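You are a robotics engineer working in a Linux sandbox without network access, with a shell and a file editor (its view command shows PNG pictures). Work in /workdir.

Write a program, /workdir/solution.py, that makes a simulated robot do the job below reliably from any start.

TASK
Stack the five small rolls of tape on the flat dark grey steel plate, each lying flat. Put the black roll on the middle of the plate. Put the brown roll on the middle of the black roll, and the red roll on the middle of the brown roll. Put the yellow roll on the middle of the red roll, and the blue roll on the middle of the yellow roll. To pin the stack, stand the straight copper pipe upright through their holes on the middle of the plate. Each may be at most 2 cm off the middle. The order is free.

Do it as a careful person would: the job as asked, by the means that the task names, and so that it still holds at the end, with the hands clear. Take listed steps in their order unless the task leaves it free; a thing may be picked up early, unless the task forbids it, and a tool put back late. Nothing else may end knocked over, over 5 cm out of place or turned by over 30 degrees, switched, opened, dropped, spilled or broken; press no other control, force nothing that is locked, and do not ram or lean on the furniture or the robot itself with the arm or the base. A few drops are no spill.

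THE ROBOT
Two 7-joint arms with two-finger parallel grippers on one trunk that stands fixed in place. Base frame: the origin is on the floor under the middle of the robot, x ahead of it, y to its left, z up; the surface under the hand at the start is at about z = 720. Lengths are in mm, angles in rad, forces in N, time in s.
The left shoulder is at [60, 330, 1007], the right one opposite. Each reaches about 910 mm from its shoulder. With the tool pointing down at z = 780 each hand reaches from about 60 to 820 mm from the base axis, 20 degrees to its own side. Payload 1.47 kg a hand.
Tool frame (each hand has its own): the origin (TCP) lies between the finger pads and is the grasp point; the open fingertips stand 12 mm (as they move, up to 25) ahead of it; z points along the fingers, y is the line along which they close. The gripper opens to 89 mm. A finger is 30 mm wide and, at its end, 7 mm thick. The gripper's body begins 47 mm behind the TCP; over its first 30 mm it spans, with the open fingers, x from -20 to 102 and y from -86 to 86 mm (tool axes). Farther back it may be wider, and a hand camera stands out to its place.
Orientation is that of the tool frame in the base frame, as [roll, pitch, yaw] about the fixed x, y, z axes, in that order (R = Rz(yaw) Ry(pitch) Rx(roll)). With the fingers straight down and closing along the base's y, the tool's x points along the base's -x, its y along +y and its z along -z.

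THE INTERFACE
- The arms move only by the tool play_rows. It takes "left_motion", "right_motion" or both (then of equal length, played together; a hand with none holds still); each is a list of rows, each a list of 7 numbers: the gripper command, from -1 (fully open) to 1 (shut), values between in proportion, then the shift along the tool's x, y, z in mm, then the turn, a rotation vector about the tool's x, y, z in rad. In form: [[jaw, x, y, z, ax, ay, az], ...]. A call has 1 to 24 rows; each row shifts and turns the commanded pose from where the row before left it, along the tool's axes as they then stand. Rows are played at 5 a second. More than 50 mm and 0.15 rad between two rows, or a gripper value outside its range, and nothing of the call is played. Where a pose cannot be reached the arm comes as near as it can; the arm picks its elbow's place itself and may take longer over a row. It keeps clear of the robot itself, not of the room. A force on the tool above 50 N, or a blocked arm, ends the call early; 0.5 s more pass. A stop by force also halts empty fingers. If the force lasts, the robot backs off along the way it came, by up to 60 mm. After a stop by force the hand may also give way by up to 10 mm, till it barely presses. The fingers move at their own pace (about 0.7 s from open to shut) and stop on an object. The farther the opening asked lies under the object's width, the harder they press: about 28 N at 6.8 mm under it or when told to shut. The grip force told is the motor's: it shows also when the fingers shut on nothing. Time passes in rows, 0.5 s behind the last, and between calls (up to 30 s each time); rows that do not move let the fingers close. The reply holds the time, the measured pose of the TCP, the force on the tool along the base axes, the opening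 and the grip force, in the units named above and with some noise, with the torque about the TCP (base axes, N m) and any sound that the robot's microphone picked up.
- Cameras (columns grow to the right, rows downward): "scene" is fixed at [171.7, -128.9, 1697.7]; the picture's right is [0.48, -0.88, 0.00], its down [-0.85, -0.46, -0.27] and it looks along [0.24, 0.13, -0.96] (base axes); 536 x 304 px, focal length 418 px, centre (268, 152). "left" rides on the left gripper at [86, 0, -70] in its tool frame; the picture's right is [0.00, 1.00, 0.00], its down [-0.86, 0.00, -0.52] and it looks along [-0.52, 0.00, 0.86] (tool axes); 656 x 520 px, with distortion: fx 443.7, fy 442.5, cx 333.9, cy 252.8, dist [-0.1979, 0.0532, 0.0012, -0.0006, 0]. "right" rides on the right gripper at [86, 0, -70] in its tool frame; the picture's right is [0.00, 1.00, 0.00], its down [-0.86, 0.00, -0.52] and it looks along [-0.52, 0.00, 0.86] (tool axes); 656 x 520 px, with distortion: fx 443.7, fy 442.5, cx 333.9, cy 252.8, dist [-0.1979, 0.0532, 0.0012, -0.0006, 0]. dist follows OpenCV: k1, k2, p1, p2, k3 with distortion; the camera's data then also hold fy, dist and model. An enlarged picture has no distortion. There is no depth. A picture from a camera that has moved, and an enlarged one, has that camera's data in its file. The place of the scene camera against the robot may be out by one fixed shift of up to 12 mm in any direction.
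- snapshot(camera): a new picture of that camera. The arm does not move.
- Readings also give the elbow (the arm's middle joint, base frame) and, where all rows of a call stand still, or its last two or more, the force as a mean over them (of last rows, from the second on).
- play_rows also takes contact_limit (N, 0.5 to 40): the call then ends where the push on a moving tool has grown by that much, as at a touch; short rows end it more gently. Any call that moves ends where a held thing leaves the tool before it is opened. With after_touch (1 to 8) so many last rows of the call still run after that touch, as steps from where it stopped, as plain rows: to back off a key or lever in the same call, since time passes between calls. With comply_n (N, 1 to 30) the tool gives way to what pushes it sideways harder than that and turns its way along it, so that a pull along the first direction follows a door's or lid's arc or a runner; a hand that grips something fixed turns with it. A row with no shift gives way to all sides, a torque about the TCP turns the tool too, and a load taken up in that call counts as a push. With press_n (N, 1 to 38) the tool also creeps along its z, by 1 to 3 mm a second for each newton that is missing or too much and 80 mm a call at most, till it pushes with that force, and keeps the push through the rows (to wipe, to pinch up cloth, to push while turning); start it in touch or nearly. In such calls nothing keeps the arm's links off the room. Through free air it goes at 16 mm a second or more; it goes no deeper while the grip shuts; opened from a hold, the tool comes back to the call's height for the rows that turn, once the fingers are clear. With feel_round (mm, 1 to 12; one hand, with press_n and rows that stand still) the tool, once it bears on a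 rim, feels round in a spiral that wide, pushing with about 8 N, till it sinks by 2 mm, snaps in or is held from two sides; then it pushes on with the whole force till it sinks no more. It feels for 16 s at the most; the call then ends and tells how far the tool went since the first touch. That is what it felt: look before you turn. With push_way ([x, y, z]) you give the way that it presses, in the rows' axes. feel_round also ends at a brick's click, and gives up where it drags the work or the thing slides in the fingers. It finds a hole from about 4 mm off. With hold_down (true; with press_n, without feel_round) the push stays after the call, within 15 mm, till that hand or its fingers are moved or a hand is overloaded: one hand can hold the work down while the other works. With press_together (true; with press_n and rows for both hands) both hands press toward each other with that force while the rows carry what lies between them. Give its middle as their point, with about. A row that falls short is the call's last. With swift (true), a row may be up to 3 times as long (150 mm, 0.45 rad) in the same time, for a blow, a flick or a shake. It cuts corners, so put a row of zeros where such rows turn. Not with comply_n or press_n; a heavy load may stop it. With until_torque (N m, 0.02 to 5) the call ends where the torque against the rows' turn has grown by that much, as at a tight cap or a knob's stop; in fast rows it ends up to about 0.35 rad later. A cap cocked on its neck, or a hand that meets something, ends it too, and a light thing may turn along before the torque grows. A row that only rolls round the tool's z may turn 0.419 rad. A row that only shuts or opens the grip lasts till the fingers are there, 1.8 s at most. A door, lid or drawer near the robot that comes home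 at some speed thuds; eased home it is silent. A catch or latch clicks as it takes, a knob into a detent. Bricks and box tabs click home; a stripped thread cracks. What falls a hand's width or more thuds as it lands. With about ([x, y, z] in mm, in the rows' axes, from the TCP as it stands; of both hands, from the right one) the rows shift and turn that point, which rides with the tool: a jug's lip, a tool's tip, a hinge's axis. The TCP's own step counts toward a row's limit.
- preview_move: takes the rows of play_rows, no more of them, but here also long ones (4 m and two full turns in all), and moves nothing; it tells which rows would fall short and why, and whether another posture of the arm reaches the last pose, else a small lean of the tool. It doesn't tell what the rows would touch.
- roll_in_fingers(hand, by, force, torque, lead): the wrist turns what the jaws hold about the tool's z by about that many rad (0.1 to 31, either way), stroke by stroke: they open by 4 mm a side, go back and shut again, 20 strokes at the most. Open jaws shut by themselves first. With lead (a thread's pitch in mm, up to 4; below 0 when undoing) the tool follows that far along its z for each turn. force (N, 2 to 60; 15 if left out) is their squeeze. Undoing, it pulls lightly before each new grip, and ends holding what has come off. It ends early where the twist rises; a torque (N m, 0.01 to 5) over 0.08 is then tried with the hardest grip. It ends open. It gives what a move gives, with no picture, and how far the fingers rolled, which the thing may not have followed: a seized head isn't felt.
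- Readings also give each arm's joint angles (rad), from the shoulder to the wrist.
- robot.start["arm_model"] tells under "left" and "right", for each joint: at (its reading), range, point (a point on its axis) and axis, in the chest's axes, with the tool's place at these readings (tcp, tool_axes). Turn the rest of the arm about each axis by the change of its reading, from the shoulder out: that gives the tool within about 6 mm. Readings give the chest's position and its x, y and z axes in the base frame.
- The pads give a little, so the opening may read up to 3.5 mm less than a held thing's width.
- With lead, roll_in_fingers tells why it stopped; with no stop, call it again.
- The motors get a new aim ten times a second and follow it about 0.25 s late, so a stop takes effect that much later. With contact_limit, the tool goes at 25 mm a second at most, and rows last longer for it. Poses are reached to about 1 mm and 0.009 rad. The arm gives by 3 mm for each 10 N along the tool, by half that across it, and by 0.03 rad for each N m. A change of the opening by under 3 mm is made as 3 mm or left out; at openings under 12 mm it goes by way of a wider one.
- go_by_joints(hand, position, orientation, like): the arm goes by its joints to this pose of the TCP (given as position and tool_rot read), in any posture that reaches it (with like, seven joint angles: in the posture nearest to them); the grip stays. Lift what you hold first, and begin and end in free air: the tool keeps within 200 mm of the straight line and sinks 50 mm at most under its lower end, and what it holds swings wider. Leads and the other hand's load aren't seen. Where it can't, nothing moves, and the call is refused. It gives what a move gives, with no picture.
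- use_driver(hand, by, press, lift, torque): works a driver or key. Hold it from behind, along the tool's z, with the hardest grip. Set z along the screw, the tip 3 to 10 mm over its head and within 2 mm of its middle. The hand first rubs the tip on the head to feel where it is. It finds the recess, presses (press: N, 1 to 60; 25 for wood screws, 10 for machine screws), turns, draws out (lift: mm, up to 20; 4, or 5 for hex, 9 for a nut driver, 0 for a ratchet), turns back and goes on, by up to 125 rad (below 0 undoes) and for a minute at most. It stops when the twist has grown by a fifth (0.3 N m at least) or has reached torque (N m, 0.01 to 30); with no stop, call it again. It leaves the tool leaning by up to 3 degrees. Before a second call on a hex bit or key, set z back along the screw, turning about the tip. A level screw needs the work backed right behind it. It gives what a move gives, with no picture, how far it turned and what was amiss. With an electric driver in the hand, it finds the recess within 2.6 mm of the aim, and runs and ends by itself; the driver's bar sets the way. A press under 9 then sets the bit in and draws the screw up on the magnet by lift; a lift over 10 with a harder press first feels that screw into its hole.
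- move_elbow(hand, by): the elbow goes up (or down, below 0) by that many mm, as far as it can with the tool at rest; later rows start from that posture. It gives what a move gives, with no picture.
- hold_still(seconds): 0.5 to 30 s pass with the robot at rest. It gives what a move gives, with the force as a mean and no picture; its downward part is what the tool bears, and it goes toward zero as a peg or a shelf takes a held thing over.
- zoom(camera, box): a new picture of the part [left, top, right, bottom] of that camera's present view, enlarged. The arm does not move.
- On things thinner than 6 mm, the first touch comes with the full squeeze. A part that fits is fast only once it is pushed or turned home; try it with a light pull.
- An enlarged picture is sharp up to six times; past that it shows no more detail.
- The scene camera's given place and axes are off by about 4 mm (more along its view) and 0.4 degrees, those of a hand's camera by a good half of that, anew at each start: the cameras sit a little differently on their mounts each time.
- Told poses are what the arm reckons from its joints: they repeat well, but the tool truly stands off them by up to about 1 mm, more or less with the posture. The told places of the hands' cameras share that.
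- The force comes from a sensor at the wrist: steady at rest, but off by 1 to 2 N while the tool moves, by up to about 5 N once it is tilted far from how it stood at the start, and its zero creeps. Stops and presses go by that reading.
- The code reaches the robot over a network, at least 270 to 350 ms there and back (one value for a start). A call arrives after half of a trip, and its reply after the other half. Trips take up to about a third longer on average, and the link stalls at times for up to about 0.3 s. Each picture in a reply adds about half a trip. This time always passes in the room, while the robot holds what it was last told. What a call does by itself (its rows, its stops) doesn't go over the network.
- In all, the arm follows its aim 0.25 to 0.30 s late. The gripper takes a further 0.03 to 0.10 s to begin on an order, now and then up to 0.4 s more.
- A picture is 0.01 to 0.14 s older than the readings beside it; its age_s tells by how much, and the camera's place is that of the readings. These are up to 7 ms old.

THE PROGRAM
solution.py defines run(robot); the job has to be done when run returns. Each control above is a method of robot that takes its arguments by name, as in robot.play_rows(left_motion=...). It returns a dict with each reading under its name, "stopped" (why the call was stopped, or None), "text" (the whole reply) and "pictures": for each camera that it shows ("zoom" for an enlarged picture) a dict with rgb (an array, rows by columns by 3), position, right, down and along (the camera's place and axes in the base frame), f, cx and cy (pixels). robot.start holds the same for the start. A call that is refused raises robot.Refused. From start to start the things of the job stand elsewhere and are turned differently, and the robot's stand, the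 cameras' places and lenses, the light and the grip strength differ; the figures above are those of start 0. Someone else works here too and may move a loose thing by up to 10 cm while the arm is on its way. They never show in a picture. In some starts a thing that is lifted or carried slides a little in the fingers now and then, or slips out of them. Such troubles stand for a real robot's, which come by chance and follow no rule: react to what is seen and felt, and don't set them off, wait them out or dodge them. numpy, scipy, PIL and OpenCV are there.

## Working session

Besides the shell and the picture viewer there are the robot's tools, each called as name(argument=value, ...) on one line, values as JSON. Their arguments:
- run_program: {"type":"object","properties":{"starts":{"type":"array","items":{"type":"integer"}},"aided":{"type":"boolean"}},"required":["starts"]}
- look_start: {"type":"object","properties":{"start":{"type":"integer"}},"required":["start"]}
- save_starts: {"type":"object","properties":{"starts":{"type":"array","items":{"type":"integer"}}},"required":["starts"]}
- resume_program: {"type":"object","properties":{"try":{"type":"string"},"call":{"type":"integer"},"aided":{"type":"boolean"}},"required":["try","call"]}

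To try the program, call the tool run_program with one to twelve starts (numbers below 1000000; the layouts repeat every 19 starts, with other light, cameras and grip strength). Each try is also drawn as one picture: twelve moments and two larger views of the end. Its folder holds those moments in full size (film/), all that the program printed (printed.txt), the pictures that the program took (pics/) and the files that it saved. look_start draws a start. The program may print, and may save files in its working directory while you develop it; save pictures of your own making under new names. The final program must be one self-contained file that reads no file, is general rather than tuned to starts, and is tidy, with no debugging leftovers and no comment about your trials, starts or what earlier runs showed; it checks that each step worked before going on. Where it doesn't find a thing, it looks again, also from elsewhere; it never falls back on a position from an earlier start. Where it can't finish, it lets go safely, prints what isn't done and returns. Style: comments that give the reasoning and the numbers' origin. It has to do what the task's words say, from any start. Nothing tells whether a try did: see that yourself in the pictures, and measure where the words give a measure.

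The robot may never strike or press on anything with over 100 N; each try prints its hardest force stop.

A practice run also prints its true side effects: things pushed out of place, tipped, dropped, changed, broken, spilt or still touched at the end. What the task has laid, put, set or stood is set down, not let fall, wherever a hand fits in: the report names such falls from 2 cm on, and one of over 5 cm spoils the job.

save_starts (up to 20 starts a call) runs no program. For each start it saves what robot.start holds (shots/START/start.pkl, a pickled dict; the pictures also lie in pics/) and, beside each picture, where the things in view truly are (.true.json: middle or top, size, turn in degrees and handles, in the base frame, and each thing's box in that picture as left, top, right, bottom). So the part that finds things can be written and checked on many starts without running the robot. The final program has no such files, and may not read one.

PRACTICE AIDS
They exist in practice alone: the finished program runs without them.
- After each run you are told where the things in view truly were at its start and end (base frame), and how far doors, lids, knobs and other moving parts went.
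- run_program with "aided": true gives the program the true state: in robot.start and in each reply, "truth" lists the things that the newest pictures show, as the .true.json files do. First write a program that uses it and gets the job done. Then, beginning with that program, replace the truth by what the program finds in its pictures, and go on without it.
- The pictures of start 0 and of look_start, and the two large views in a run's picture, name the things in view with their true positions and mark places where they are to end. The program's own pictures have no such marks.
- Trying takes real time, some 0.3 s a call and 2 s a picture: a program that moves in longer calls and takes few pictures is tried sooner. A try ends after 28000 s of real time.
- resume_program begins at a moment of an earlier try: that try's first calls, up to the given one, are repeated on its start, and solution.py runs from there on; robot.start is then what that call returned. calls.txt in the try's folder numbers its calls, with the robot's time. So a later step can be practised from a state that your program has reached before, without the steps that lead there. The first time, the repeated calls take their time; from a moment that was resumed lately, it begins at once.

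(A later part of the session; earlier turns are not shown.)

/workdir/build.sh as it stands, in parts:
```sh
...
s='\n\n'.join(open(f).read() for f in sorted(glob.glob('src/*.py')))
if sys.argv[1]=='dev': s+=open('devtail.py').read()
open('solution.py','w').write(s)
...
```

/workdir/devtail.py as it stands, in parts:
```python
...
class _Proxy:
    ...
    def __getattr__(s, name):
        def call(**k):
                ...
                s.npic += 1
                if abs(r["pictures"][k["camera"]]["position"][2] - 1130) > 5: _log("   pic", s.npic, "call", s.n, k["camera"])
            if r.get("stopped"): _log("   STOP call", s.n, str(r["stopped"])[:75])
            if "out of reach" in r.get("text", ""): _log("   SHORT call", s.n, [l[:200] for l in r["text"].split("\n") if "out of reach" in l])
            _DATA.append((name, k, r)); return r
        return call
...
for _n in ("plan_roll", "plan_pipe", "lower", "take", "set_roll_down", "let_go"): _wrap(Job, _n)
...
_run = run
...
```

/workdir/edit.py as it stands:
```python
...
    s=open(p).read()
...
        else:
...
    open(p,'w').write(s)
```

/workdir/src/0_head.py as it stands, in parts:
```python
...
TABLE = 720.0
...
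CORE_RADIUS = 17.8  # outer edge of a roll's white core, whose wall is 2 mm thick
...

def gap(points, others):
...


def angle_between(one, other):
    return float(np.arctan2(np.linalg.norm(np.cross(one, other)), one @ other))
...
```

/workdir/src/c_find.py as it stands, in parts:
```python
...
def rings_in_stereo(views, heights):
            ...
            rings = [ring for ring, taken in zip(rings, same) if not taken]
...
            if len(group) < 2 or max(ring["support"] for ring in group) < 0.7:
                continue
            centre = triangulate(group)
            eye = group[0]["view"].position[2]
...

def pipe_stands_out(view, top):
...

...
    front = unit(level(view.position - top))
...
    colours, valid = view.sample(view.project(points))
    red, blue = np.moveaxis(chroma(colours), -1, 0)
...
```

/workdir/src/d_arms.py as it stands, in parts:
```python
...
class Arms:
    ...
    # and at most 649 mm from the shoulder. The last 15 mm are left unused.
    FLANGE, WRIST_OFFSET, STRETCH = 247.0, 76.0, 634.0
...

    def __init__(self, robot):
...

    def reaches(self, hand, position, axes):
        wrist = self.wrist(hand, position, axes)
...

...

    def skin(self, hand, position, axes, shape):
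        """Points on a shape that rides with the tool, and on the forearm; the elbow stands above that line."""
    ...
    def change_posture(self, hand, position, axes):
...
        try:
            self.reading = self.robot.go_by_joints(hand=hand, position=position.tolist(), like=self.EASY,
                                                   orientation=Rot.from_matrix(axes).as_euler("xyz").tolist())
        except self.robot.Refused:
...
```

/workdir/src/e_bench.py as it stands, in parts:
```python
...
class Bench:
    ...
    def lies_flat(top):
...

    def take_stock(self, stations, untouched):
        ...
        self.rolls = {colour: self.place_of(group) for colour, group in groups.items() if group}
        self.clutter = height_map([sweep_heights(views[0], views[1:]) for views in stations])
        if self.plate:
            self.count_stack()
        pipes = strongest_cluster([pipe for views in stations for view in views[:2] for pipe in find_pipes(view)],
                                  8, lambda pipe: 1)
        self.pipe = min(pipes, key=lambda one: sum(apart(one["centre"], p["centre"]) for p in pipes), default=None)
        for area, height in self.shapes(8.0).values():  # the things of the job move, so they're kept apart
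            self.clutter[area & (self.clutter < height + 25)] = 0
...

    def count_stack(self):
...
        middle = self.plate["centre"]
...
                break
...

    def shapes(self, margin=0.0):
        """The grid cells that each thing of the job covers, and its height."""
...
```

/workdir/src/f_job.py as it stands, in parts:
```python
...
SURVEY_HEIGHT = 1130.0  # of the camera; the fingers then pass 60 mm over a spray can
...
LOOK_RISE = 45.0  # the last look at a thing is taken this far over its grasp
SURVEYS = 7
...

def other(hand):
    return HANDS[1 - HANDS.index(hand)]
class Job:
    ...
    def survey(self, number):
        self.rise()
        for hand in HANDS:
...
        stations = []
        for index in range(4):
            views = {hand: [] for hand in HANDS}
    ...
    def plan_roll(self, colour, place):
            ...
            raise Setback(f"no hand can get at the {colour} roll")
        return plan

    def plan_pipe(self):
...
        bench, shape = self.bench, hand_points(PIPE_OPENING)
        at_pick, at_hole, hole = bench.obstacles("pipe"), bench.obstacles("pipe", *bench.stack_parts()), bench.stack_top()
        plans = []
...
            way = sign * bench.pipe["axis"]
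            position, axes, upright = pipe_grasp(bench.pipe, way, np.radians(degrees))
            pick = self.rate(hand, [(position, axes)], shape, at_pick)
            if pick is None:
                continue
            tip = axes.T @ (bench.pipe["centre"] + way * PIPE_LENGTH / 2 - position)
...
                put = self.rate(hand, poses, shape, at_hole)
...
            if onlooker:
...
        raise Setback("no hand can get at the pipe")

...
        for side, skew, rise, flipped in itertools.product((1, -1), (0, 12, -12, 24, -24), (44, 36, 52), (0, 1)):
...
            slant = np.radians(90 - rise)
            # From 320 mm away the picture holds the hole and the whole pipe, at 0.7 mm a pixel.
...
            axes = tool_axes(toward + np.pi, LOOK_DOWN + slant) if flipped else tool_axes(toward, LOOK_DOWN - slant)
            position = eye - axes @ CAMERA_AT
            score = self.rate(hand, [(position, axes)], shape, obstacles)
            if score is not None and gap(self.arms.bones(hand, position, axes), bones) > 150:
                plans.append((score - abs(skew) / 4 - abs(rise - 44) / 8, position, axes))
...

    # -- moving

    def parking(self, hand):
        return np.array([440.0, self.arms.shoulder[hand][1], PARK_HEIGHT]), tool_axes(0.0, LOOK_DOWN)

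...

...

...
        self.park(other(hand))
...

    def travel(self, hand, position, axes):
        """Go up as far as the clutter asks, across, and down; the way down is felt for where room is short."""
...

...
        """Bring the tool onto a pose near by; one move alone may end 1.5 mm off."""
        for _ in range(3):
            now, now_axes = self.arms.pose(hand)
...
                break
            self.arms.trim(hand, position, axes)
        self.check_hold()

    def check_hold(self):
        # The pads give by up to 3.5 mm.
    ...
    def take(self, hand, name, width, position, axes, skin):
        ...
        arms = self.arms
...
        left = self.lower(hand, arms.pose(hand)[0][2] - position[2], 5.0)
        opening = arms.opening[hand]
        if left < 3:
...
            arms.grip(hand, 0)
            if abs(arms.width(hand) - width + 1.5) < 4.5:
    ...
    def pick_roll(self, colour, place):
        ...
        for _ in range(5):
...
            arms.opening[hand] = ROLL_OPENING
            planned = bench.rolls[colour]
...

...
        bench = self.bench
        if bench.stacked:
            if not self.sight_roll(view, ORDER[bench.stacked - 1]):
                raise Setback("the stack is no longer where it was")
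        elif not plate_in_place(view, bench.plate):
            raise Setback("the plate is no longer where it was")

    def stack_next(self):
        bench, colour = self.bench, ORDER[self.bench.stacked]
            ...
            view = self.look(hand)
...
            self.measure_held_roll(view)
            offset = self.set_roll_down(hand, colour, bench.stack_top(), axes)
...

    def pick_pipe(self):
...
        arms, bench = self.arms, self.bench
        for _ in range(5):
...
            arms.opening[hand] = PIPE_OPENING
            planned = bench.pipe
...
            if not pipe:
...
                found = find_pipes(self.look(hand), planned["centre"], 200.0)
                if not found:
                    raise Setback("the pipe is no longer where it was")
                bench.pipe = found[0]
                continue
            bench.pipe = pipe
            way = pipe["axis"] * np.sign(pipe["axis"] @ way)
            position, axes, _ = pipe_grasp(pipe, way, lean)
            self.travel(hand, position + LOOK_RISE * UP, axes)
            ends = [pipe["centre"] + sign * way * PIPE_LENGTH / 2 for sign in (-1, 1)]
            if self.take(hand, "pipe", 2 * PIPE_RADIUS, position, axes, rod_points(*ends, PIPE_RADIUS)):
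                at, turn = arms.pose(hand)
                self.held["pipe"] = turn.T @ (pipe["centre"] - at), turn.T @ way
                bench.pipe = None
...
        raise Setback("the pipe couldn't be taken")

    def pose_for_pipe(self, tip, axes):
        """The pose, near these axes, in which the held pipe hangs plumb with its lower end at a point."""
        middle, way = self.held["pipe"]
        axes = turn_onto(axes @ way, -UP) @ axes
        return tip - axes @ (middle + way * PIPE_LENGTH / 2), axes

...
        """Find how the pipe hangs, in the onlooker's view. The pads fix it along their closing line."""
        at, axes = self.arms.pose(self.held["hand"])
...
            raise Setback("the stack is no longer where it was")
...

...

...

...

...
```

View /workdir/pics/fp.png

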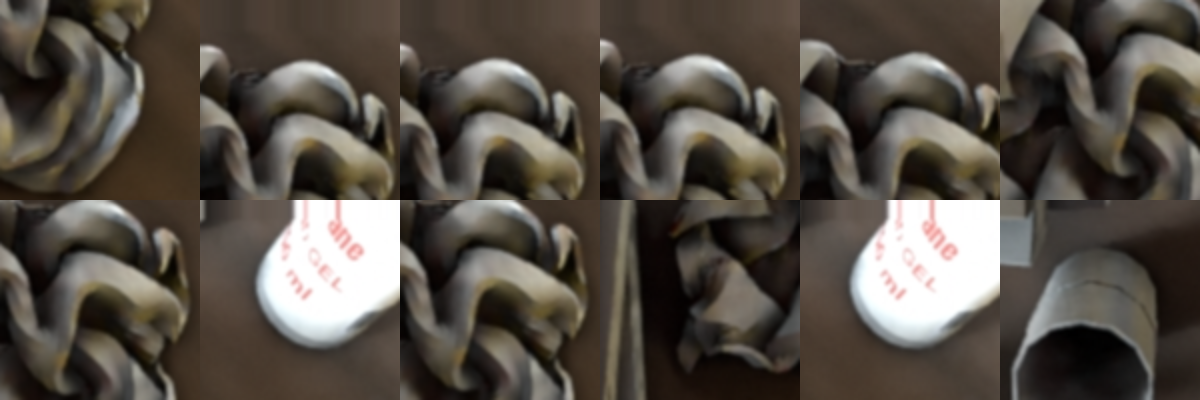

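```bash
cd /workdir && python3 - <<'EOF'
def edit(p,*pairs):
    s=open(p).read()
    for a,b in pairs:
        if isinstance(a,tuple):
            i=s.index(a[0]); j=s.index(a[1],i) if a[1] else len(s); s=s[:i]+b+s[j:]
        else:
            assert s.count(a)==1,(p,a,s.count(a)); s=s.replace(a,b)
    open(p,'w').write(s)
open('edit.py','w').write('''def edit(p,*pairs):
    s=open(p).read()
    for a,b in pairs:
        if isinstance(a,tuple):
            i=s.index(a[0]); j=s.index(a[1],i) if a[1] else len(s); s=s[:i]+b+s[j:]
        else:
            assert s.count(a)==1,(p,a,s.count(a)); s=s.replace(a,b)
    open(p,'w').write(s)
''')
edit('src/0_head.py',("ROLL_RADIUS, ROLL_HEIGHT = 29.0, 18.0","ROLL_RADIUS, ROLL_HEIGHT = 29.0, 18.2"),
 ("def angle_between(",'''def gap(points, others):
    return float(np.linalg.norm(points[:, None] - others, axis=2).min())


def angle_between('''))
edit('src/c_find.py',
 ("            if len(group) < 2:\n                continue\n","            # Folds of a rag and the foot of a bottle can pass for half a ring, but not for most of one.\n            if len(group) < 2 or max(ring[\"support\"] for ring in group) < 0.7:\n                continue\n"),
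 (("def pipe_stands_out",None),'''def pipe_stands_out(view, top):
    """Whether copper shows just over a full stack's hole, in a view from the side.

    The hand's shadow dulls it, so any warm hue counts: all else there is blue tape or white core."""
    front = unit(level(view.position - top))
    aside, up = np.meshgrid(np.arange(-9, 10, 2.0), np.arange(6, 25, 3.0))
    points = top + 10 * front + aside[..., None] * np.cross(UP, front) + up[..., None] * UP
    colours, valid = view.sample(view.project(points))
    red, blue = np.moveaxis(chroma(colours), -1, 0)
    return bool(np.mean((red > 0.25) & (blue < -0.05) & valid) > 0.5)
'''))
edit('src/d_arms.py',
 ("    FLANGE, WRIST_OFFSET, STRETCH = 247.0, 76.0, 634.0\n",'''    FLANGE, WRIST_OFFSET, STRETCH = 247.0, 76.0, 634.0
    # Joint angles with the elbow up and a little outward, and every joint far from its ends.
    EASY = [0.9, -0.7, -0.8, 2.5, -0.6, 0.8, 0.3]
'''),
 (("    def reaches(","    def skin("),'''    def reaches(self, hand, position, axes):
        wrist = self.wrist(hand, position, axes)
        # Nearer than 170 mm to the shoulder the arm folds onto itself; between the shoulders is the trunk.
        trunk = wrist[0] < self.shoulder[hand][0] + 110 and abs(wrist[1]) < abs(self.shoulder[hand][1])
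        return 170 < np.linalg.norm(wrist - self.shoulder[hand]) < self.STRETCH and not trunk

    def strained(self, hand):
        """Whether the elbow, which the arm moves as it likes, has drifted to where joints may run out."""
        joints = np.abs(self.reading[hand + "_joint angles"])
        return max(joints[0], joints[2], joints[4]) > 1.9 or joints[1] > 1.3  # they end at 3.05 and 2.0

'''),
 ('''"""Go to a pose by the joints, for when rows have run into a joint's limit."""''','''"""Go to a pose by the joints, into an easy posture. The way there isn't straight."""'''),
 ('''self.robot.go_by_joints(hand=hand, position=position.tolist(),
''','''self.robot.go_by_joints(hand=hand, position=position.tolist(), like=self.EASY,
'''))
edit('src/e_bench.py',
 ("        return top[2] in [TABLE + ROLL_HEIGHT] + [seat(count) for count in range(1, 6)]","        return np.isclose(top[2], [TABLE + ROLL_HEIGHT] + [seat(count) for count in range(1, 6)]).any()"),
 (("        self.count_stack()\n","        for area, height in self.shapes"),'''        self.clutter = height_map([sweep_heights(views[0], views[1:]) for views in stations])
        if self.plate:
            self.count_stack()
        pipes = strongest_cluster([pipe for views in stations for view in views[:2] for pipe in find_pipes(view)],
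                                  8, lambda pipe: 1)
        self.pipe = min(pipes, key=lambda one: sum(apart(one["centre"], p["centre"]) for p in pipes), default=None)
'''),
 (("    def count_stack","    def shapes"),'''    def count_stack(self):
        """How many of the stacked rolls are still in place. Only the top one shows: its height tells the rest."""
        middle = self.plate["centre"]
        pile_height = np.median(self.clutter[near_rod(middle, middle, ROLL_RADIUS - 4)])
        while self.stacked:
            top = self.rolls.get(ORDER[self.stacked - 1])
            if top is None and pile_height > seat(self.stacked) - ROLL_HEIGHT / 2:
                break  # there, but covered by something
            if top is not None and apart(top, middle) < 8 and abs(top[2] - seat(self.stacked)) < 5:
                break
            self.stacked -= 1
        for count, colour in enumerate(ORDER[:self.stacked], 1):
            shows = count == self.stacked and colour in self.rolls
            place = self.rolls[colour] if shows else middle + self.offsets[colour]
            self.rolls[colour] = np.append(place[:2], seat(count))

'''))
edit('src/f_job.py',
 (("def beside_hole","def other("),""),
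 (("def gap(","def run("),""),
 ("        self.rise()\n        stations = []\n","        self.rise()\n        for hand in HANDS:\n            self.ease(hand)\n        stations = []\n"),
 (("    def plan_pipe","    # -- moving"),'''    def plan_pipe(self):
        """Hand, end and lean for taking the pipe, the tool's axes at the hole, and the onlooker's pose."""
        bench, shape = self.bench, hand_points(PIPE_OPENING)
        at_pick, at_hole, hole = bench.obstacles("pipe"), bench.obstacles("pipe", *bench.stack_parts()), bench.stack_top()
        plans = []
        # A small lean lays the longest stretch of the pipe between the pads. Below 0 it leaves the
        # fingers pointing outward after the quarter turn, with no twist of the wrist.
        for hand, sign, degrees in itertools.product(HANDS, (1, -1), (-22, -15, -30, 22, 35, 50)):
            way = sign * bench.pipe["axis"]
            position, axes, upright = pipe_grasp(bench.pipe, way, np.radians(degrees))
            pick = self.rate(hand, [(position, axes)], shape, at_pick)
            if pick is None:
                continue
            tip = axes.T @ (bench.pipe["centre"] + way * PIPE_LENGTH / 2 - position)
            # Fingers that point back toward the shoulder would bend the wrist to its limit.
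            for skew in np.radians(np.arange(-75, 76, 15)):
                turned = tool_axes(self.arms.outward(hand, hole) + skew + np.pi * (upright < 0), upright)
                poses = [(np.append(hole[:2], z) - turned @ tip, turned) for z in (seat(0), seat(5) + PIPE_HOVER)]
                put = self.rate(hand, poses, shape, at_hole)
                if put is not None:
                    plans.append((pick + put - abs(skew) - abs(degrees + 22) / 12, hand, way, degrees, poses))
        for _, hand, way, degrees, poses in sorted(plans, key=lambda plan: -plan[0]):
            bones = np.concatenate([self.arms.bones(hand, *pose) for pose in poses])
            onlooker = self.plan_onlooker(other(hand), poses[0][1][:, 1], bones)
            if onlooker:
                return hand, way, np.radians(degrees), poses[0][1], onlooker
        raise Setback("no hand can get at the pipe")

    def plan_onlooker(self, hand, line, bones):
        """A pose that looks at the stack's top from the side, along a line, clear of the other arm's bones."""
        shape, obstacles, plans = hand_points(FULL_OPENING), self.bench.obstacles(), []
        for side, skew, rise, flipped in itertools.product((1, -1), (0, 12, -12, 24, -24), (44, 36, 52), (0, 1)):
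            toward = bearing(side * line) + np.radians(skew)
            slant = np.radians(90 - rise)
            # From 320 mm away the picture holds the hole and the whole pipe, at 0.7 mm a pixel.
            eye = self.bench.stack_top() + 50 * UP + 320 * (heading(toward) * np.sin(slant) + UP * np.cos(slant))
            axes = tool_axes(toward + np.pi, LOOK_DOWN + slant) if flipped else tool_axes(toward, LOOK_DOWN - slant)
            position = eye - axes @ CAMERA_AT
            score = self.rate(hand, [(position, axes)], shape, obstacles)
            if score is not None and gap(self.arms.bones(hand, position, axes), bones) > 150:
                plans.append((score - abs(skew) / 4 - abs(rise - 44) / 8, position, axes))
        return max(plans, key=lambda plan: plan[0])[1:] if plans else None

'''),
 ("np.array([400.0, self.arms.shoulder","np.array([440.0, self.arms.shoulder"),
 ("PARK_HEIGHT = 1040.0\n","PARK_HEIGHT = 1060.0  # a change of posture may sink 50 mm from there\nPIPE_HOVER = 30.0  # the pipe is lined up with its lower end this far over the stack\n"),
 ("    def travel(",'''    def ease(self, hand):
        """Bring a strained arm back into an easy posture, high over the bench."""
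        if self.arms.strained(hand):
            self.park(hand)
            self.arms.change_posture(hand, *self.parking(hand))

    def make_way(self, hand):
        self.park(other(hand))
        self.ease(hand)

    def travel('''),
 ("        return *plan, at_pick\n","        return plan\n"),
 ("            hand, lean, azimuth, put_azimuth, obstacles = self.plan_roll(colour, place)\n            self.park(other(hand))\n","            hand, lean, azimuth, put_azimuth = self.plan_roll(colour, place)\n            self.make_way(hand)\n"),
 (("    def line_up","    def check_hold"),'''    def line_up(self, hand, position, axes, within=0.7):
        """Bring the tool onto a pose near by; one move alone may end 1.5 mm off."""
        for _ in range(3):
            now, now_axes = self.arms.pose(hand)
            if np.linalg.norm(now - position) < within and Rot.from_matrix(now_axes.T @ axes).magnitude() < within / 70:
                break
            self.arms.trim(hand, position, axes)
        self.check_hold()

'''),
 ("self.line_up(hand, np.append(position[:2], arms.pose(hand)[0][2]), axes)\n","self.line_up(hand, np.append(position[:2], arms.pose(hand)[0][2]), axes, 1.2)\n"),
 ("            self.line_up(hand, position, axes)\n            arms.grip(hand, 0)","            self.line_up(hand, position, axes, 1.6)\n            arms.grip(hand, 0)"),
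 (("    def sight_seat","    def stack_next"),'''    def sight_seat(self, view):
        """Check on the plate or the stack's top roll."""
        bench = self.bench
        if bench.stacked:
            if not self.sight_roll(view, ORDER[bench.stacked - 1]):
                raise Setback("the stack is no longer where it was")
        elif not plate_in_place(view, bench.plate):
            raise Setback("the plate is no longer where it was")

'''),
 ("            self.sight_seat(hand, view)\n","            self.sight_seat(view)\n"),
 (("    def pick_pipe","    def pose_for_pipe"),'''    def pick_pipe(self):
        """Take the pipe by an end; returns the hand, its axes at the hole, and the onlooker's pose."""
        arms, bench = self.arms, self.bench
        for _ in range(5):
            hand, way, lean, turned, onlooker = self.plan_pipe()
            self.make_way(hand)
            self.ease(other(hand))
            arms.opening[hand] = PIPE_OPENING
            planned = bench.pipe
            # From 200 mm over the pipe, and a little ahead of it, both ends show past the fingers.
            axes = tool_axes(bearing(way * np.sign(lean)), np.radians(15))
            self.travel(hand, planned["centre"] + 200 * UP + 30 * heading(azimuth_of(axes)) - axes @ CAMERA_AT, axes)
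            pipe = fit_lying_pipe(self.look(hand), planned["centre"], planned["axis"])
            if not pipe:
                arms.shift(hand, 180 * UP)
                found = find_pipes(self.look(hand), planned["centre"], 200.0)
                if not found:
                    raise Setback("the pipe is no longer where it was")
                bench.pipe = found[0]
                continue
            bench.pipe = pipe
            way = pipe["axis"] * np.sign(pipe["axis"] @ way)
            position, axes, _ = pipe_grasp(pipe, way, lean)
            self.travel(hand, position + LOOK_RISE * UP, axes)
            ends = [pipe["centre"] + sign * way * PIPE_LENGTH / 2 for sign in (-1, 1)]
            if self.take(hand, "pipe", 2 * PIPE_RADIUS, position, axes, rod_points(*ends, PIPE_RADIUS)):
                at, turn = arms.pose(hand)
                self.held["pipe"] = turn.T @ (pipe["centre"] - at), turn.T @ way
                bench.pipe = None
                return hand, turned, onlooker
        raise Setback("the pipe couldn't be taken")

'''),
 (("    def measure_held_pipe","        middle, way = self.held[\"pipe\"]\n        centre"),'''    def measure_held_pipe(self, view, reach):
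        """Find how the pipe hangs, in the onlooker's view. The pads fix it along their closing line."""
        at, axes = self.arms.pose(self.held["hand"])
        top = self.bench.rolls[ORDER[-1]]
        ring = fit_ring(view, top, reach=5.0)
        if not ring or apart(ring["centre"], top) > 5:
            raise Setback("the stack is no longer where it was")
        # Shifting the view sideways till the top roll is where it is known to be cancels the view's error.
        aside = unit(np.cross(UP, top - view.position))
        view.position = view.position + aside * ((top - ring["centre"]) @ aside)
'''),
 (("    def pin(self)","    # -- the whole"),'''    def pin(self):
        arms, bench = self.arms, self.bench
        hand, axes, onlooker = self.pick_pipe()
        # The way down is widest between the rolls that lie farthest off the axis.
        offsets = np.array([bench.offsets[colour] for colour in ORDER])
        hole = bench.stack_top() + (offsets.min(0) + offsets.max(0)) / 2
        self.travel(hand, *self.pose_for_pipe(hole + PIPE_HOVER * UP, axes))
        self.travel(other(hand), *onlooker)
        for _ in range(4):
            for count in range(5):
                position, axes = self.pose_for_pipe(hole + PIPE_HOVER * UP, axes)
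                arms.play({hand: [(position, axes)]}, 20.0)
                self.line_up(hand, position, axes)
                tip, way = self.measure_held_pipe(self.look(other(hand)), 6.0 if count else 20.0)
                if apart(tip, hole) < 1.2 and angle_between(way, -UP) < 0.015:
                    break
            hover = arms.aim[hand]
            # The last 6 mm, and as much again for errors, go slowly. A touch before them is a rim.
            if self.lower(hand, tip[2] - seat(0) - 6, 4.0) < 2.5 and self.lower(hand, 12.0, 1.0) > 0.5:
                break
            self.check_hold()
            arms.play({hand: [hover]}, 10.0)
        else:
            raise Setback("the pipe won't go down through the holes")
        self.check_hold()
        self.release()
        bench.pinned = pipe_stands_out(self.look(other(hand)), hole)
        if not bench.pinned:
            raise Setback("the pipe doesn't show over the stack")

    def look_for_pin(self):
        """With no pipe on the bench, see from the side whether it stands in the stack."""
        for hand in HANDS:
            self.make_way(hand)
            line = self.bench.stack_top() - self.arms.shoulder[hand]
            onlooker = self.plan_onlooker(hand, line, self.arms.bones(other(hand), *self.parking(other(hand))))
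            if onlooker and not self.bench.pinned:
                self.travel(hand, *onlooker)
                self.bench.pinned = pipe_stands_out(self.look(hand), self.bench.stack_top())

'''),
 ("        if bench.stacked == 5 and bench.pipe and not bench.pinned:\n            self.pin()\n","        if bench.stacked == 5:\n            self.pin() if bench.pipe else self.look_for_pin()\n"),
 ('''["pipe"] * (not bench.pipe and not bench.pinned)''','''["pipe"] * (not bench.pipe)'''))
edit('devtail.py',('''_wrap(Arms, "change_posture")''','''_wrap(Arms, "change_posture", lambda s, h, *a: ("j", np.array(s.reading[h + "_joint angles"]), np.array(s.reading[h + "_elbow"])))'''),
 ('''if s.npic > 24 or _STATE["surveys"] > 1: _log''','''if abs(r["pictures"][k["camera"]]["position"][2] - 1130) > 5: _log'''),
 ('''str(r["stopped"])[:150], [r[h + "_contact_force"] for h in HANDS])''','''str(r["stopped"])[:75])
            if "out of reach" in r.get("text", ""): _log("   SHORT call", s.n, [l[:200] for l in r["text"].split("\\n") if "out of reach" in l])'''),
 ('''_DATA.append((name, k, r)); return r''','''_DATA.append((name, k, r)); return r'''))
EOF
./build.sh dev; wc -l src/*; python3 t_plan.py 9 4 10 17 5 12 2>&1 | grep -v "^[0-9]" | head -5; sed -i 's/h,lean,a,a2,ob=job.plan_roll(c,b.stack_top())/h,lean,a,a2=job.plan_roll(c,b.stack_top()); ob=b.obstacles(c)/' t_plan.py; python3 t_plan.py 9 4 10 17 5 12 | grep "^   (\|red"
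```

```text
1667 lines
  161 src/0_head.py
  106 src/a_cam.py
  154 src/b_map.py
  344 src/c_find.py
  143 src/d_arms.py
  147 src/e_bench.py
  540 src/f_job.py
 1595 total
Traceback (most recent call last):
  File "/workdir/t_plan.py", line 10, in <module>
    t0=time.time(); h,lean,a,a2,ob=job.plan_roll(c,b.stack_top())
                    ^^^^^^^^^^^^^^
ValueError: not enough values to unpack (expected 5, got 4)
9 35 {black:[391.9, -328.2, 738.2], brown:[686.8, 93.3, 738.2], red:[677.0, -395.9, 738.2], yellow:[659.2, 216.2, 738.2], blue:[431.8, -235.1, 738.2]} {centre:[658.8, -62.1, 732.0], turn:1.50, score:3.95} {centre:[394.5, 70.8, 731.0], axis:[1.0, 0.0, 0.0]}
   red right [   0. -116.   24.] room 15 0.4
   (right, [1.0, 0.0, 0.0], -0.38, az24/lean68, ([584.7, 103.4, 994.7], az-66/lean77)) 0.3
4 32 {black:[400.7, -322.1, 738.2], brown:[680.1, 187.5, 738.2], red:[514.7, -268.1, 738.2], yellow:[525.8, 97.8, 738.2], blue:[382.7, -196.1, 738.2]} {centre:[652.1, -86.6, 732.0], turn:3.11, score:3.94} {centre:[395.7, 71.1, 731.0], axis:[1.0, -0.0, 0.0]}
   red right [ 20. -12.  22.] room 15 0.4
   (right, [1.0, -0.0, 0.0], -0.38, az22/lean68, ([583.1, 81.1, 994.7], az-68/lean77)) 0.4
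10 32 {black:[431.0, -381.0, 738.2], brown:[710.3, 143.7, 738.2], red:[609.0, -292.0, 738.2], yellow:[546.1, 88.5, 738.2], blue:[446.1, -229.0, 738.2]} {centre:[691.5, -71.4, 732.0], turn:0.59, score:3.89} {centre:[443.7, 20.1, 731.0], axis:[1.0, -0.0, 0.0]}
   red right [ 20. -26.  22.] room 22 0.4
   (left, [-1.0, 0.0, -0.0], -0.38, az-32/lean68, ([594.3, -224.4, 994.7], az58/lean77)) 0.3
17 31 {black:[468.9, -306.7, 738.2], brown:[753.9, 155.0, 738.2], red:[589.0, -221.9, 738.2], yellow:[520.6, 144.6, 738.2], blue:[457.1, -158.5, 738.2]} {centre:[698.4, -38.1, 732.0], turn:1.36, score:3.93} {centre:[446.8, 72.5, 731.0], axis:[1.0, 0.0, 0.0]}
   red right [20.  2. 25.] room 22 0.4
   (left, [-1.0, -0.0, -0.0], -0.38, az-30/lean68, ([607.8, -195.2, 994.7], az60/lean77)) 0.3
5 34 {black:[429.6, -315.4, 738.2], brown:[658.7, 193.2, 738.2], red:[519.6, -216.4, 738.2], yellow:[542.6, 152.3, 738.2], blue:[434.6, -171.5, 738.2]} {centre:[646.4, 6.4, 732.0], turn:2.62, score:3.90} {centre:[396.5, 72.1, 731.0], axis:[1.0, 0.01, 0.0]}
   red right [ 20. -16.  30.] room 22 0.5
   (right, [1.0, 0.01, 0.0], -0.38, az30/lean68, ([556.2, 163.7, 994.7], az-60/lean77)) 0.4
12 31 {black:[362.7, -329.5, 738.2], brown:[578.4, 180.8, 738.2], red:[457.7, -218.5, 738.2], yellow:[472.2, 161.7, 738.2], blue:[327.4, -164.3, 738.2]} {centre:[603.9, 2.8, 732.0], turn:3.04, score:3.90} {centre:[345.1, 67.3, 731.0], axis:[1.0, 0.0, 0.0]}
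   red right [ 20. -24.  31.] room 22 0.6
   (right, [1.0, 0.0, 0.0], -0.38, az31/lean68, ([509.3, 157.5, 994.7], az-59/lean77)) 0.3
```

```bash
cd /workdir && grep -n "def " src/f_job.py | awk '{printf "%s %s | ", $1, $3}' | cut -c1-1500; echo; python3 -m pyflakes solution.py 2>&1 | head; rm -f runs/005_start17/log.pkl runs/005_start4/log.pkl
```

```text
16:def azimuth, | 21:def axes): | 26:def way, | 37:def  | 42: __init__(self, | 49: look(self, | 55: survey(self, | 78: sight_roll(self, | 91: rate(self, | 111: best_azimuth(self, | 117: plan_roll(self, | 137: plan_pipe(self): | 165: plan_onlooker(self, | 182: parking(self, | 185: rise(self): | 190: park(self, | 195: ease(self, | 201: make_way(self, | 205: travel(self, | 232: lower(self, | 238: line_up(self, | 247: check_hold(self): | 252: take(self, | 271: release(self): | 277: let_go(self): | 296: pick_roll(self, | 321: measure_held_roll(self, | 333: pose_for_roll(self, | 340: set_roll_down(self, | 362: sight_seat(self, | 371: stack_next(self): | 390: set_aside(self, | 399: clear_seat(self): | 408: pick_pipe(self): | 440: pose_for_pipe(self, | 446: measure_held_pipe(self, | 467: pin(self): | 497: look_for_pin(self): | 509: missing(self): | 514: work(self): | 526:def  | 
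python3.13: No module named pyflakes
```

run_program(starts=[0,3,9,12,17,18], aided=true)

```text
start 0: the program ran to its end; ended at 278 s after 139 calls; force stops 0; side effects: none; picture: runs/006_start0/film.png
truly, at the start (base frame, mm): insulating tape middle [345.0, -350.0, 729.0], turned -143.0 degrees; steel wall plate middle [598.0, -90.0, 726.0], turned -74.0 degrees; insulating tape middle [553.0, 167.0, 729.0], turned -8.0 degrees; insulating tape middle [463.0, -227.0, 729.0], turned 51.0 degrees; insulating tape middle [365.0, 152.0, 729.0], turned 51.0 degrees; insulating tape middle [359.0, -244.0, 729.0], turned 145.0 degrees; copper joint middle [343.0, 70.0, 731.0], turned -90.0 degrees; large waste socket middle [520.0, 270.0, 768.0], turned -152.0 degrees; additive bottle middle [489.0, -381.0, 805.0], turned -132.0 degrees; gas cartridge middle [780.0, 180.0, 822.0], turned -120.0 degrees; medium brass nipple middle [430.0, 270.0, 740.0], turned 10.0 degrees; additive bottle middle [399.0, -471.0, 805.0], turned -132.0 degrees; paper tape middle [600.0, 430.0, 831.0], turned -152.0 degrees; large brass nipple middle [370.0, 245.0, 745.0], turned -30.0 degrees; small carton middle [600.0, 427.0, 808.0], turned -140.0 degrees; flux tin middle [660.0, -280.0, 835.0], turned -130.0 degrees
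truly, at the end (base frame, mm): insulating tape middle [599.0, -90.0, 741.0], turned -56.0 degrees; steel wall plate middle [598.0, -90.0, 726.0], turned -74.0 degrees; insulating tape middle [598.0, -89.0, 759.0], turned -39.0 degrees; insulating tape middle [599.0, -90.0, 777.0], turned 60.0 degrees; insulating tape middle [598.0, -91.0, 796.0], turned 83.0 degrees; insulating tape middle [598.0, -90.0, 814.0], turned 103.0 degrees; copper joint middle [598.0, -90.0, 792.0], turned 114.0 degrees; flux tin middle [660.0, -280.0, 835.0], turned -130.0 degrees; duct tape middle [430.0, -20.0, 743.0], turned -125.0 degrees; large waste socket middle [520.0, 270.0, 768.0], turned -152.0 degrees; small carton middle [660.0, -283.0, 760.0], turned -110.0 degrees; flue elbow middle [826.0, -47.0, 821.0], turned -90.0 degrees; gas cartridge middle [780.0, 180.0, 822.0], turned -120.0 degrees; medium brass nipple middle [430.0, 270.0, 740.0], turned 10.0 degrees; large brass nipple middle [370.0, 245.0, 745.0], turned -30.0 degrees; deep cable coil middle [840.0, -60.0, 770.0], turned -90.0 degrees
Done: five rolls stacked and pinned.

start 3: the program ran to its end; ended at 394 s after 179 calls; force stops 2, the hardest at 71 N; side effects: none; picture: runs/006_start3/film.png
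truly, at the start (base frame, mm): insulating tape middle [395.0, -350.0, 729.0], turned -143.0 degrees; steel wall plate middle [671.0, -87.0, 726.0], turned 93.0 degrees; insulating tape middle [708.0, 141.0, 729.0], turned 42.0 degrees; insulating tape middle [385.0, -225.0, 729.0], turned -120.0 degrees; insulating tape middle [620.0, 91.0, 729.0], turned -96.0 degrees; insulating tape middle [469.0, -178.0, 729.0], turned -89.0 degrees; copper joint middle [393.0, 70.0, 731.0], turned -90.0 degrees; additive bottle middle [449.0, -471.0, 805.0], turned -132.0 degrees; duct tape middle [480.0, -20.0, 743.0], turned -125.0 degrees; large brass nipple middle [420.0, 245.0, 745.0], turned -30.0 degrees; brass elbow middle [395.0, -70.0, 735.0], turned -134.0 degrees; large waste socket middle [570.0, 270.0, 768.0], turned -152.0 degrees; medium brass nipple middle [480.0, 270.0, 740.0], turned 10.0 degrees; large brass nipple middle [400.0, 290.0, 745.0], turned -50.0 degrees; medium brass nipple middle [460.0, 320.0, 740.0], turned -10.0 degrees; large brass nipple middle [390.0, 335.0, 745.0], turned -70.0 degrees
truly, at the end (base frame, mm): insulating tape middle [672.0, -87.0, 741.0], turned -117.0 degrees; steel wall plate middle [671.0, -87.0, 726.0], turned 93.0 degrees; insulating tape middle [672.0, -87.0, 759.0], turned 37.0 degrees; insulating tape middle [672.0, -87.0, 777.0], turned -115.0 degrees; insulating tape middle [672.0, -88.0, 796.0], turned -107.0 degrees; insulating tape middle [672.0, -86.0, 814.0], turned -48.0 degrees; copper joint middle [673.0, -85.0, 792.0], turned 112.0 degrees; flux tin middle [710.0, -280.0, 835.0], turned -130.0 degrees; flue elbow middle [876.0, -47.0, 821.0], turned -90.0 degrees; gas cartridge middle [830.0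, 180.0, 822.0], turned -120.0 degrees; large waste socket middle [570.0, 270.0, 768.0], turned -152.0 degrees; duct tape middle [480.0, -20.0, 743.0], turned -125.0 degrees; small carton middle [710.0, -283.0, 760.0], turned -110.0 degrees; deep cable coil middle [890.0, -60.0, 770.0], turned -90.0 degrees; solder tin middle [850.0, -280.0, 785.0], turned -152.0 degrees; medium brass nipple middle [480.0, 270.0, 740.0], turned 10.0 degrees
Setback: the left hand didn't get to [ 440.  330. 1060.]: stopped (left hand): the force on the tool passed its limit at 71 N (the readings are from after the stop); the commanded pose is now the measured one
Done: five rolls stacked and pinned.

start 9: the program ran to its end; ended at 888 s after 424 calls; force stops 0; side effects: solder joint on the floor; solder joint was dropped, not set down; picture: runs/006_start9/film.png
truly, at the start (base frame, mm): insulating tape middle [392.0, -328.0, 729.0], turned 126.0 degrees; steel wall plate middle [659.0, -62.0, 726.0], turned -95.0 degrees; insulating tape middle [687.0, 93.0, 729.0], turned -159.0 degrees; insulating tape middle [677.0, -396.0, 729.0], turned -85.0 degrees; insulating tape middle [659.0, 216.0, 729.0], turned -44.0 degrees; insulating tape middle [432.0, -235.0, 729.0], turned -21.0 degrees; copper joint middle [393.0, 70.0, 731.0], turned -90.0 degrees; additive bottle middle [539.0, -381.0, 805.0], turned -132.0 degrees; flux tin middle [710.0, -280.0, 835.0], turned -130.0 degrees; duct tape middle [480.0, -20.0, 743.0], turned -125.0 degrees; additive bottle middle [449.0, -471.0, 805.0], turned -132.0 degrees; small carton middle [710.0, -283.0, 760.0], turned -110.0 degrees; brass elbow middle [395.0, -70.0, 735.0], turned -134.0 degrees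; large brass nipple middle [420.0, 245.0, 745.0], turned -30.0 degrees; large waste socket middle [570.0, 270.0, 768.0], turned -152.0 degrees; medium brass nipple middle [480.0, 270.0, 740.0], turned 10.0 degrees
truly, at the end (base frame, mm): insulating tape middle [661.0, -62.0, 741.0], turned 150.0 degrees; steel wall plate middle [659.0, -62.0, 726.0], turned -95.0 degrees; insulating tape middle [660.0, -64.0, 759.0], turned -171.0 degrees; insulating tape middle [661.0, -63.0, 777.0], turned 52.0 degrees; insulating tape middle [661.0, -63.0, 796.0], turned -167.0 degrees; insulating tape middle [661.0, -62.0, 814.0], turned -11.0 degrees; copper joint middle [329.0, 139.0, 11.0], turned -42.0 degrees; large brass nipple middle [390.0, 335.0, 745.0], turned -70.0 degrees; large brass nipple middle [400.0, 290.0, 745.0], turned -50.0 degrees; medium brass nipple middle [460.0, 320.0, 740.0], turned -10.0 degrees; large waste socket middle [570.0, 270.0, 768.0], turned -152.0 degrees; paper tape middle [650.0, 430.0, 831.0], turned -152.0 degrees; medium brass nipple middle [400.0, 375.0, 740.0], turned -90.0 degrees; large brass nipple middle [420.0, 245.0, 745.0], turned -30.0 degrees; medium brass nipple middle [480.0, 270.0, 740.0], turned 10.0 degrees; duct tape middle [480.0, -20.0, 743.0], turned -125.0 degrees
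Setback: the pipe isn't held as it should be
Setback: not found: pipe
Setback: not found: pipe
Setback: not found: pipe
Setback: no hand can get at the pipe
Setback: not found: pipe
Setback: not found: pipe
Not done: the pipe isn't standing in the stack

start 12: the program ran to its end; ended at 337 s after 158 calls; force stops 0; side effects: none; picture: runs/006_start12/film.png
truly, at the start (base frame, mm): insulating tape middle [362.0, -327.0, 729.0], turned -134.0 degrees; steel wall plate middle [603.0, 5.0, 726.0], turned -7.0 degrees; insulating tape middle [578.0, 182.0, 729.0], turned -32.0 degrees; insulating tape middle [457.0, -216.0, 729.0], turned -13.0 degrees; insulating tape middle [472.0, 163.0, 729.0], turned 71.0 degrees; insulating tape middle [327.0, -162.0, 729.0], turned 153.0 degrees; copper joint middle [343.0, 70.0, 731.0], turned -90.0 degrees; large waste socket middle [520.0, 270.0, 768.0], turned -152.0 degrees; medium brass nipple middle [430.0, 270.0, 740.0], turned 10.0 degrees; large brass nipple middle [370.0, 245.0, 745.0], turned -30.0 degrees; medium brass nipple middle [410.0, 320.0, 740.0], turned -10.0 degrees; duct tape middle [430.0, -20.0, 743.0], turned -125.0 degrees; gas cartridge middle [780.0, 180.0, 822.0], turned -120.0 degrees; additive bottle middle [489.0, -381.0, 805.0], turned -132.0 degrees; small carton middle [600.0, 427.0, 808.0], turned -140.0 degrees; small carton middle [600.0, 430.0, 782.0], turned -144.0 degrees
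truly, at the end (base frame, mm): insulating tape middle [602.0, 4.0, 741.0], turned -103.0 degrees; steel wall plate middle [603.0, 5.0, 726.0], turned -7.0 degrees; insulating tape middle [604.0, 3.0, 759.0], turned -96.0 degrees; insulating tape middle [603.0, 4.0, 777.0], turned 3.0 degrees; insulating tape middle [603.0, 2.0, 796.0], turned 51.0 degrees; insulating tape middle [603.0, 2.0, 814.0], turned 127.0 degrees; copper joint middle [605.0, 2.0, 792.0], turned 122.0 degrees; large waste socket middle [520.0, 270.0, 768.0], turned -152.0 degrees; medium brass nipple middle [430.0, 270.0, 740.0], turned 10.0 degrees; large brass nipple middle [370.0, 245.0, 745.0], turned -30.0 degrees; flue elbow middle [826.0, -47.0, 821.0], turned -90.0 degrees; duct tape middle [430.0, -20.0, 743.0], turned -125.0 degrees; flux tin middle [660.0, -280.0, 835.0], turned -130.0 degrees; gas cartridge middle [780.0, 180.0, 822.0], turned -120.0 degrees; paper tape middle [600.0, 430.0, 831.0], turned -152.0 degrees; medium brass nipple middle [410.0, 320.0, 740.0], turned -10.0 degrees
Done: five rolls stacked and pinned.

start 17: the program ran to its end; ended at 343 s after 164 calls; force stops 0; side effects: none; picture: runs/006_start17/film.png
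truly, at the start (base frame, mm): insulating tape middle [467.0, -309.0, 729.0], turned 122.0 degrees; steel wall plate middle [696.0, -40.0, 726.0], turned -102.0 degrees; insulating tape middle [751.0, 153.0, 729.0], turned 141.0 degrees; insulating tape middle [587.0, -224.0, 729.0], turned -170.0 degrees; insulating tape middle [518.0, 142.0, 729.0], turned -65.0 degrees; insulating tape middle [455.0, -161.0, 729.0], turned -95.0 degrees; copper joint middle [443.0, 70.0, 731.0], turned -90.0 degrees; large waste socket middle [620.0, 270.0, 768.0], turned -152.0 degrees; medium brass nipple middle [530.0, 270.0, 740.0], turned 10.0 degrees; large brass nipple middle [470.0, 245.0, 745.0], turned -30.0 degrees; medium brass nipple middle [510.0, 320.0, 740.0], turned -10.0 degrees; large brass nipple middle [450.0, 290.0, 745.0], turned -50.0 degrees; large brass nipple middle [440.0, 335.0, 745.0], turned -70.0 degrees; paper tape middle [700.0, 430.0, 831.0], turned -152.0 degrees; small carton middle [700.0, 427.0, 808.0], turned -140.0 degrees; medium brass nipple middle [450.0, 375.0, 740.0], turned -90.0 degrees
truly, at the end (base frame, mm): insulating tape middle [696.0, -41.0, 741.0], turned 139.0 degrees; steel wall plate middle [696.0, -40.0, 726.0], turned -102.0 degrees; insulating tape middle [697.0, -41.0, 759.0], turned 125.0 degrees; insulating tape middle [698.0, -41.0, 777.0], turned -137.0 degrees; insulating tape middle [698.0, -40.0, 796.0], turned -86.0 degrees; insulating tape middle [698.0, -41.0, 814.0], turned -93.0 degrees; copper joint middle [697.0, -40.0, 792.0], turned 113.0 degrees; large waste socket middle [620.0, 270.0, 768.0], turned -152.0 degrees; flux tin middle [760.0, -280.0, 835.0], turned -130.0 degrees; duct tape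 middle [530.0, -20.0, 743.0], turned -125.0 degrees; flue elbow middle [926.0, -47.0, 821.0], turned -90.0 degrees; gas cartridge middle [880.0, 180.0, 822.0], turned -120.0 degrees; medium brass nipple middle [530.0, 270.0, 740.0], turned 10.0 degrees; large brass nipple middle [470.0, 245.0, 745.0], turned -30.0 degrees; small carton middle [760.0, -283.0, 760.0], turned -110.0 degrees; deep cable coil middle [940.0, -60.0, 770.0], turned -90.0 degrees
Done: five rolls stacked and pinned.

start 18: the program ran to its end; ended at 298 s after 144 calls; force stops 0; side effects: none; picture: runs/006_start18/film.png
truly, at the start (base frame, mm): insulating tape middle [379.0, -251.0, 729.0], turned -51.0 degrees; steel wall plate middle [666.0, -26.0, 726.0], turned 90.0 degrees; insulating tape middle [628.0, 88.0, 729.0], turned -2.0 degrees; insulating tape middle [530.0, -190.0, 729.0], turned 142.0 degrees; insulating tape middle [408.0, 151.0, 729.0], turned -25.0 degrees; insulating tape middle [395.0, -160.0, 729.0], turned 16.0 degrees; copper joint middle [393.0, 70.0, 731.0], turned -90.0 degrees; additive bottle middle [539.0, -381.0, 805.0], turned -132.0 degrees; flux tin middle [710.0, -280.0, 835.0], turned -130.0 degrees; small carton middle [710.0, -283.0, 760.0], turned -110.0 degrees; additive bottle middle [449.0, -471.0, 805.0], turned -132.0 degrees; large brass nipple middle [420.0, 245.0, 745.0], turned -30.0 degrees; duct tape middle [480.0, -20.0, 743.0], turned -125.0 degrees; medium brass nipple middle [480.0, 270.0, 740.0], turned 10.0 degrees; large waste socket middle [570.0, 270.0, 768.0], turned -152.0 degrees; spray can middle [710.0, -505.0, 840.0], turned -135.0 degrees
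truly, at the end (base frame, mm): insulating tape middle [666.0, -26.0, 741.0], turned -71.0 degrees; steel wall plate middle [666.0, -26.0, 726.0], turned 90.0 degrees; insulating tape middle [666.0, -26.0, 759.0], turned -52.0 degrees; insulating tape middle [667.0, -26.0, 777.0], turned 152.0 degrees; insulating tape middle [667.0, -27.0, 796.0], turned -3.0 degrees; insulating tape middle [667.0, -26.0, 814.0], turned 16.0 degrees; copper joint middle [667.0, -27.0, 792.0], turned 116.0 degrees; large waste socket middle [570.0, 270.0, 768.0], turned -152.0 degrees; flux tin middle [710.0, -280.0, 835.0], turned -130.0 degrees; flue elbow middle [876.0, -47.0, 821.0], turned -90.0 degrees; gas cartridge middle [830.0, 180.0, 822.0], turned -120.0 degrees; duct tape middle [480.0, -20.0, 743.0], turned -125.0 degrees; medium brass nipple middle [480.0, 270.0, 740.0], turned 10.0 degrees; large brass nipple middle [420.0, 245.0, 745.0], turned -30.0 degrees; deep cable coil middle [890.0, -60.0, 770.0], turned -90.0 degrees; paper tape middle [650.0, 430.0, 831.0], turned -152.0 degrees
Done: five rolls stacked and pinned.
```

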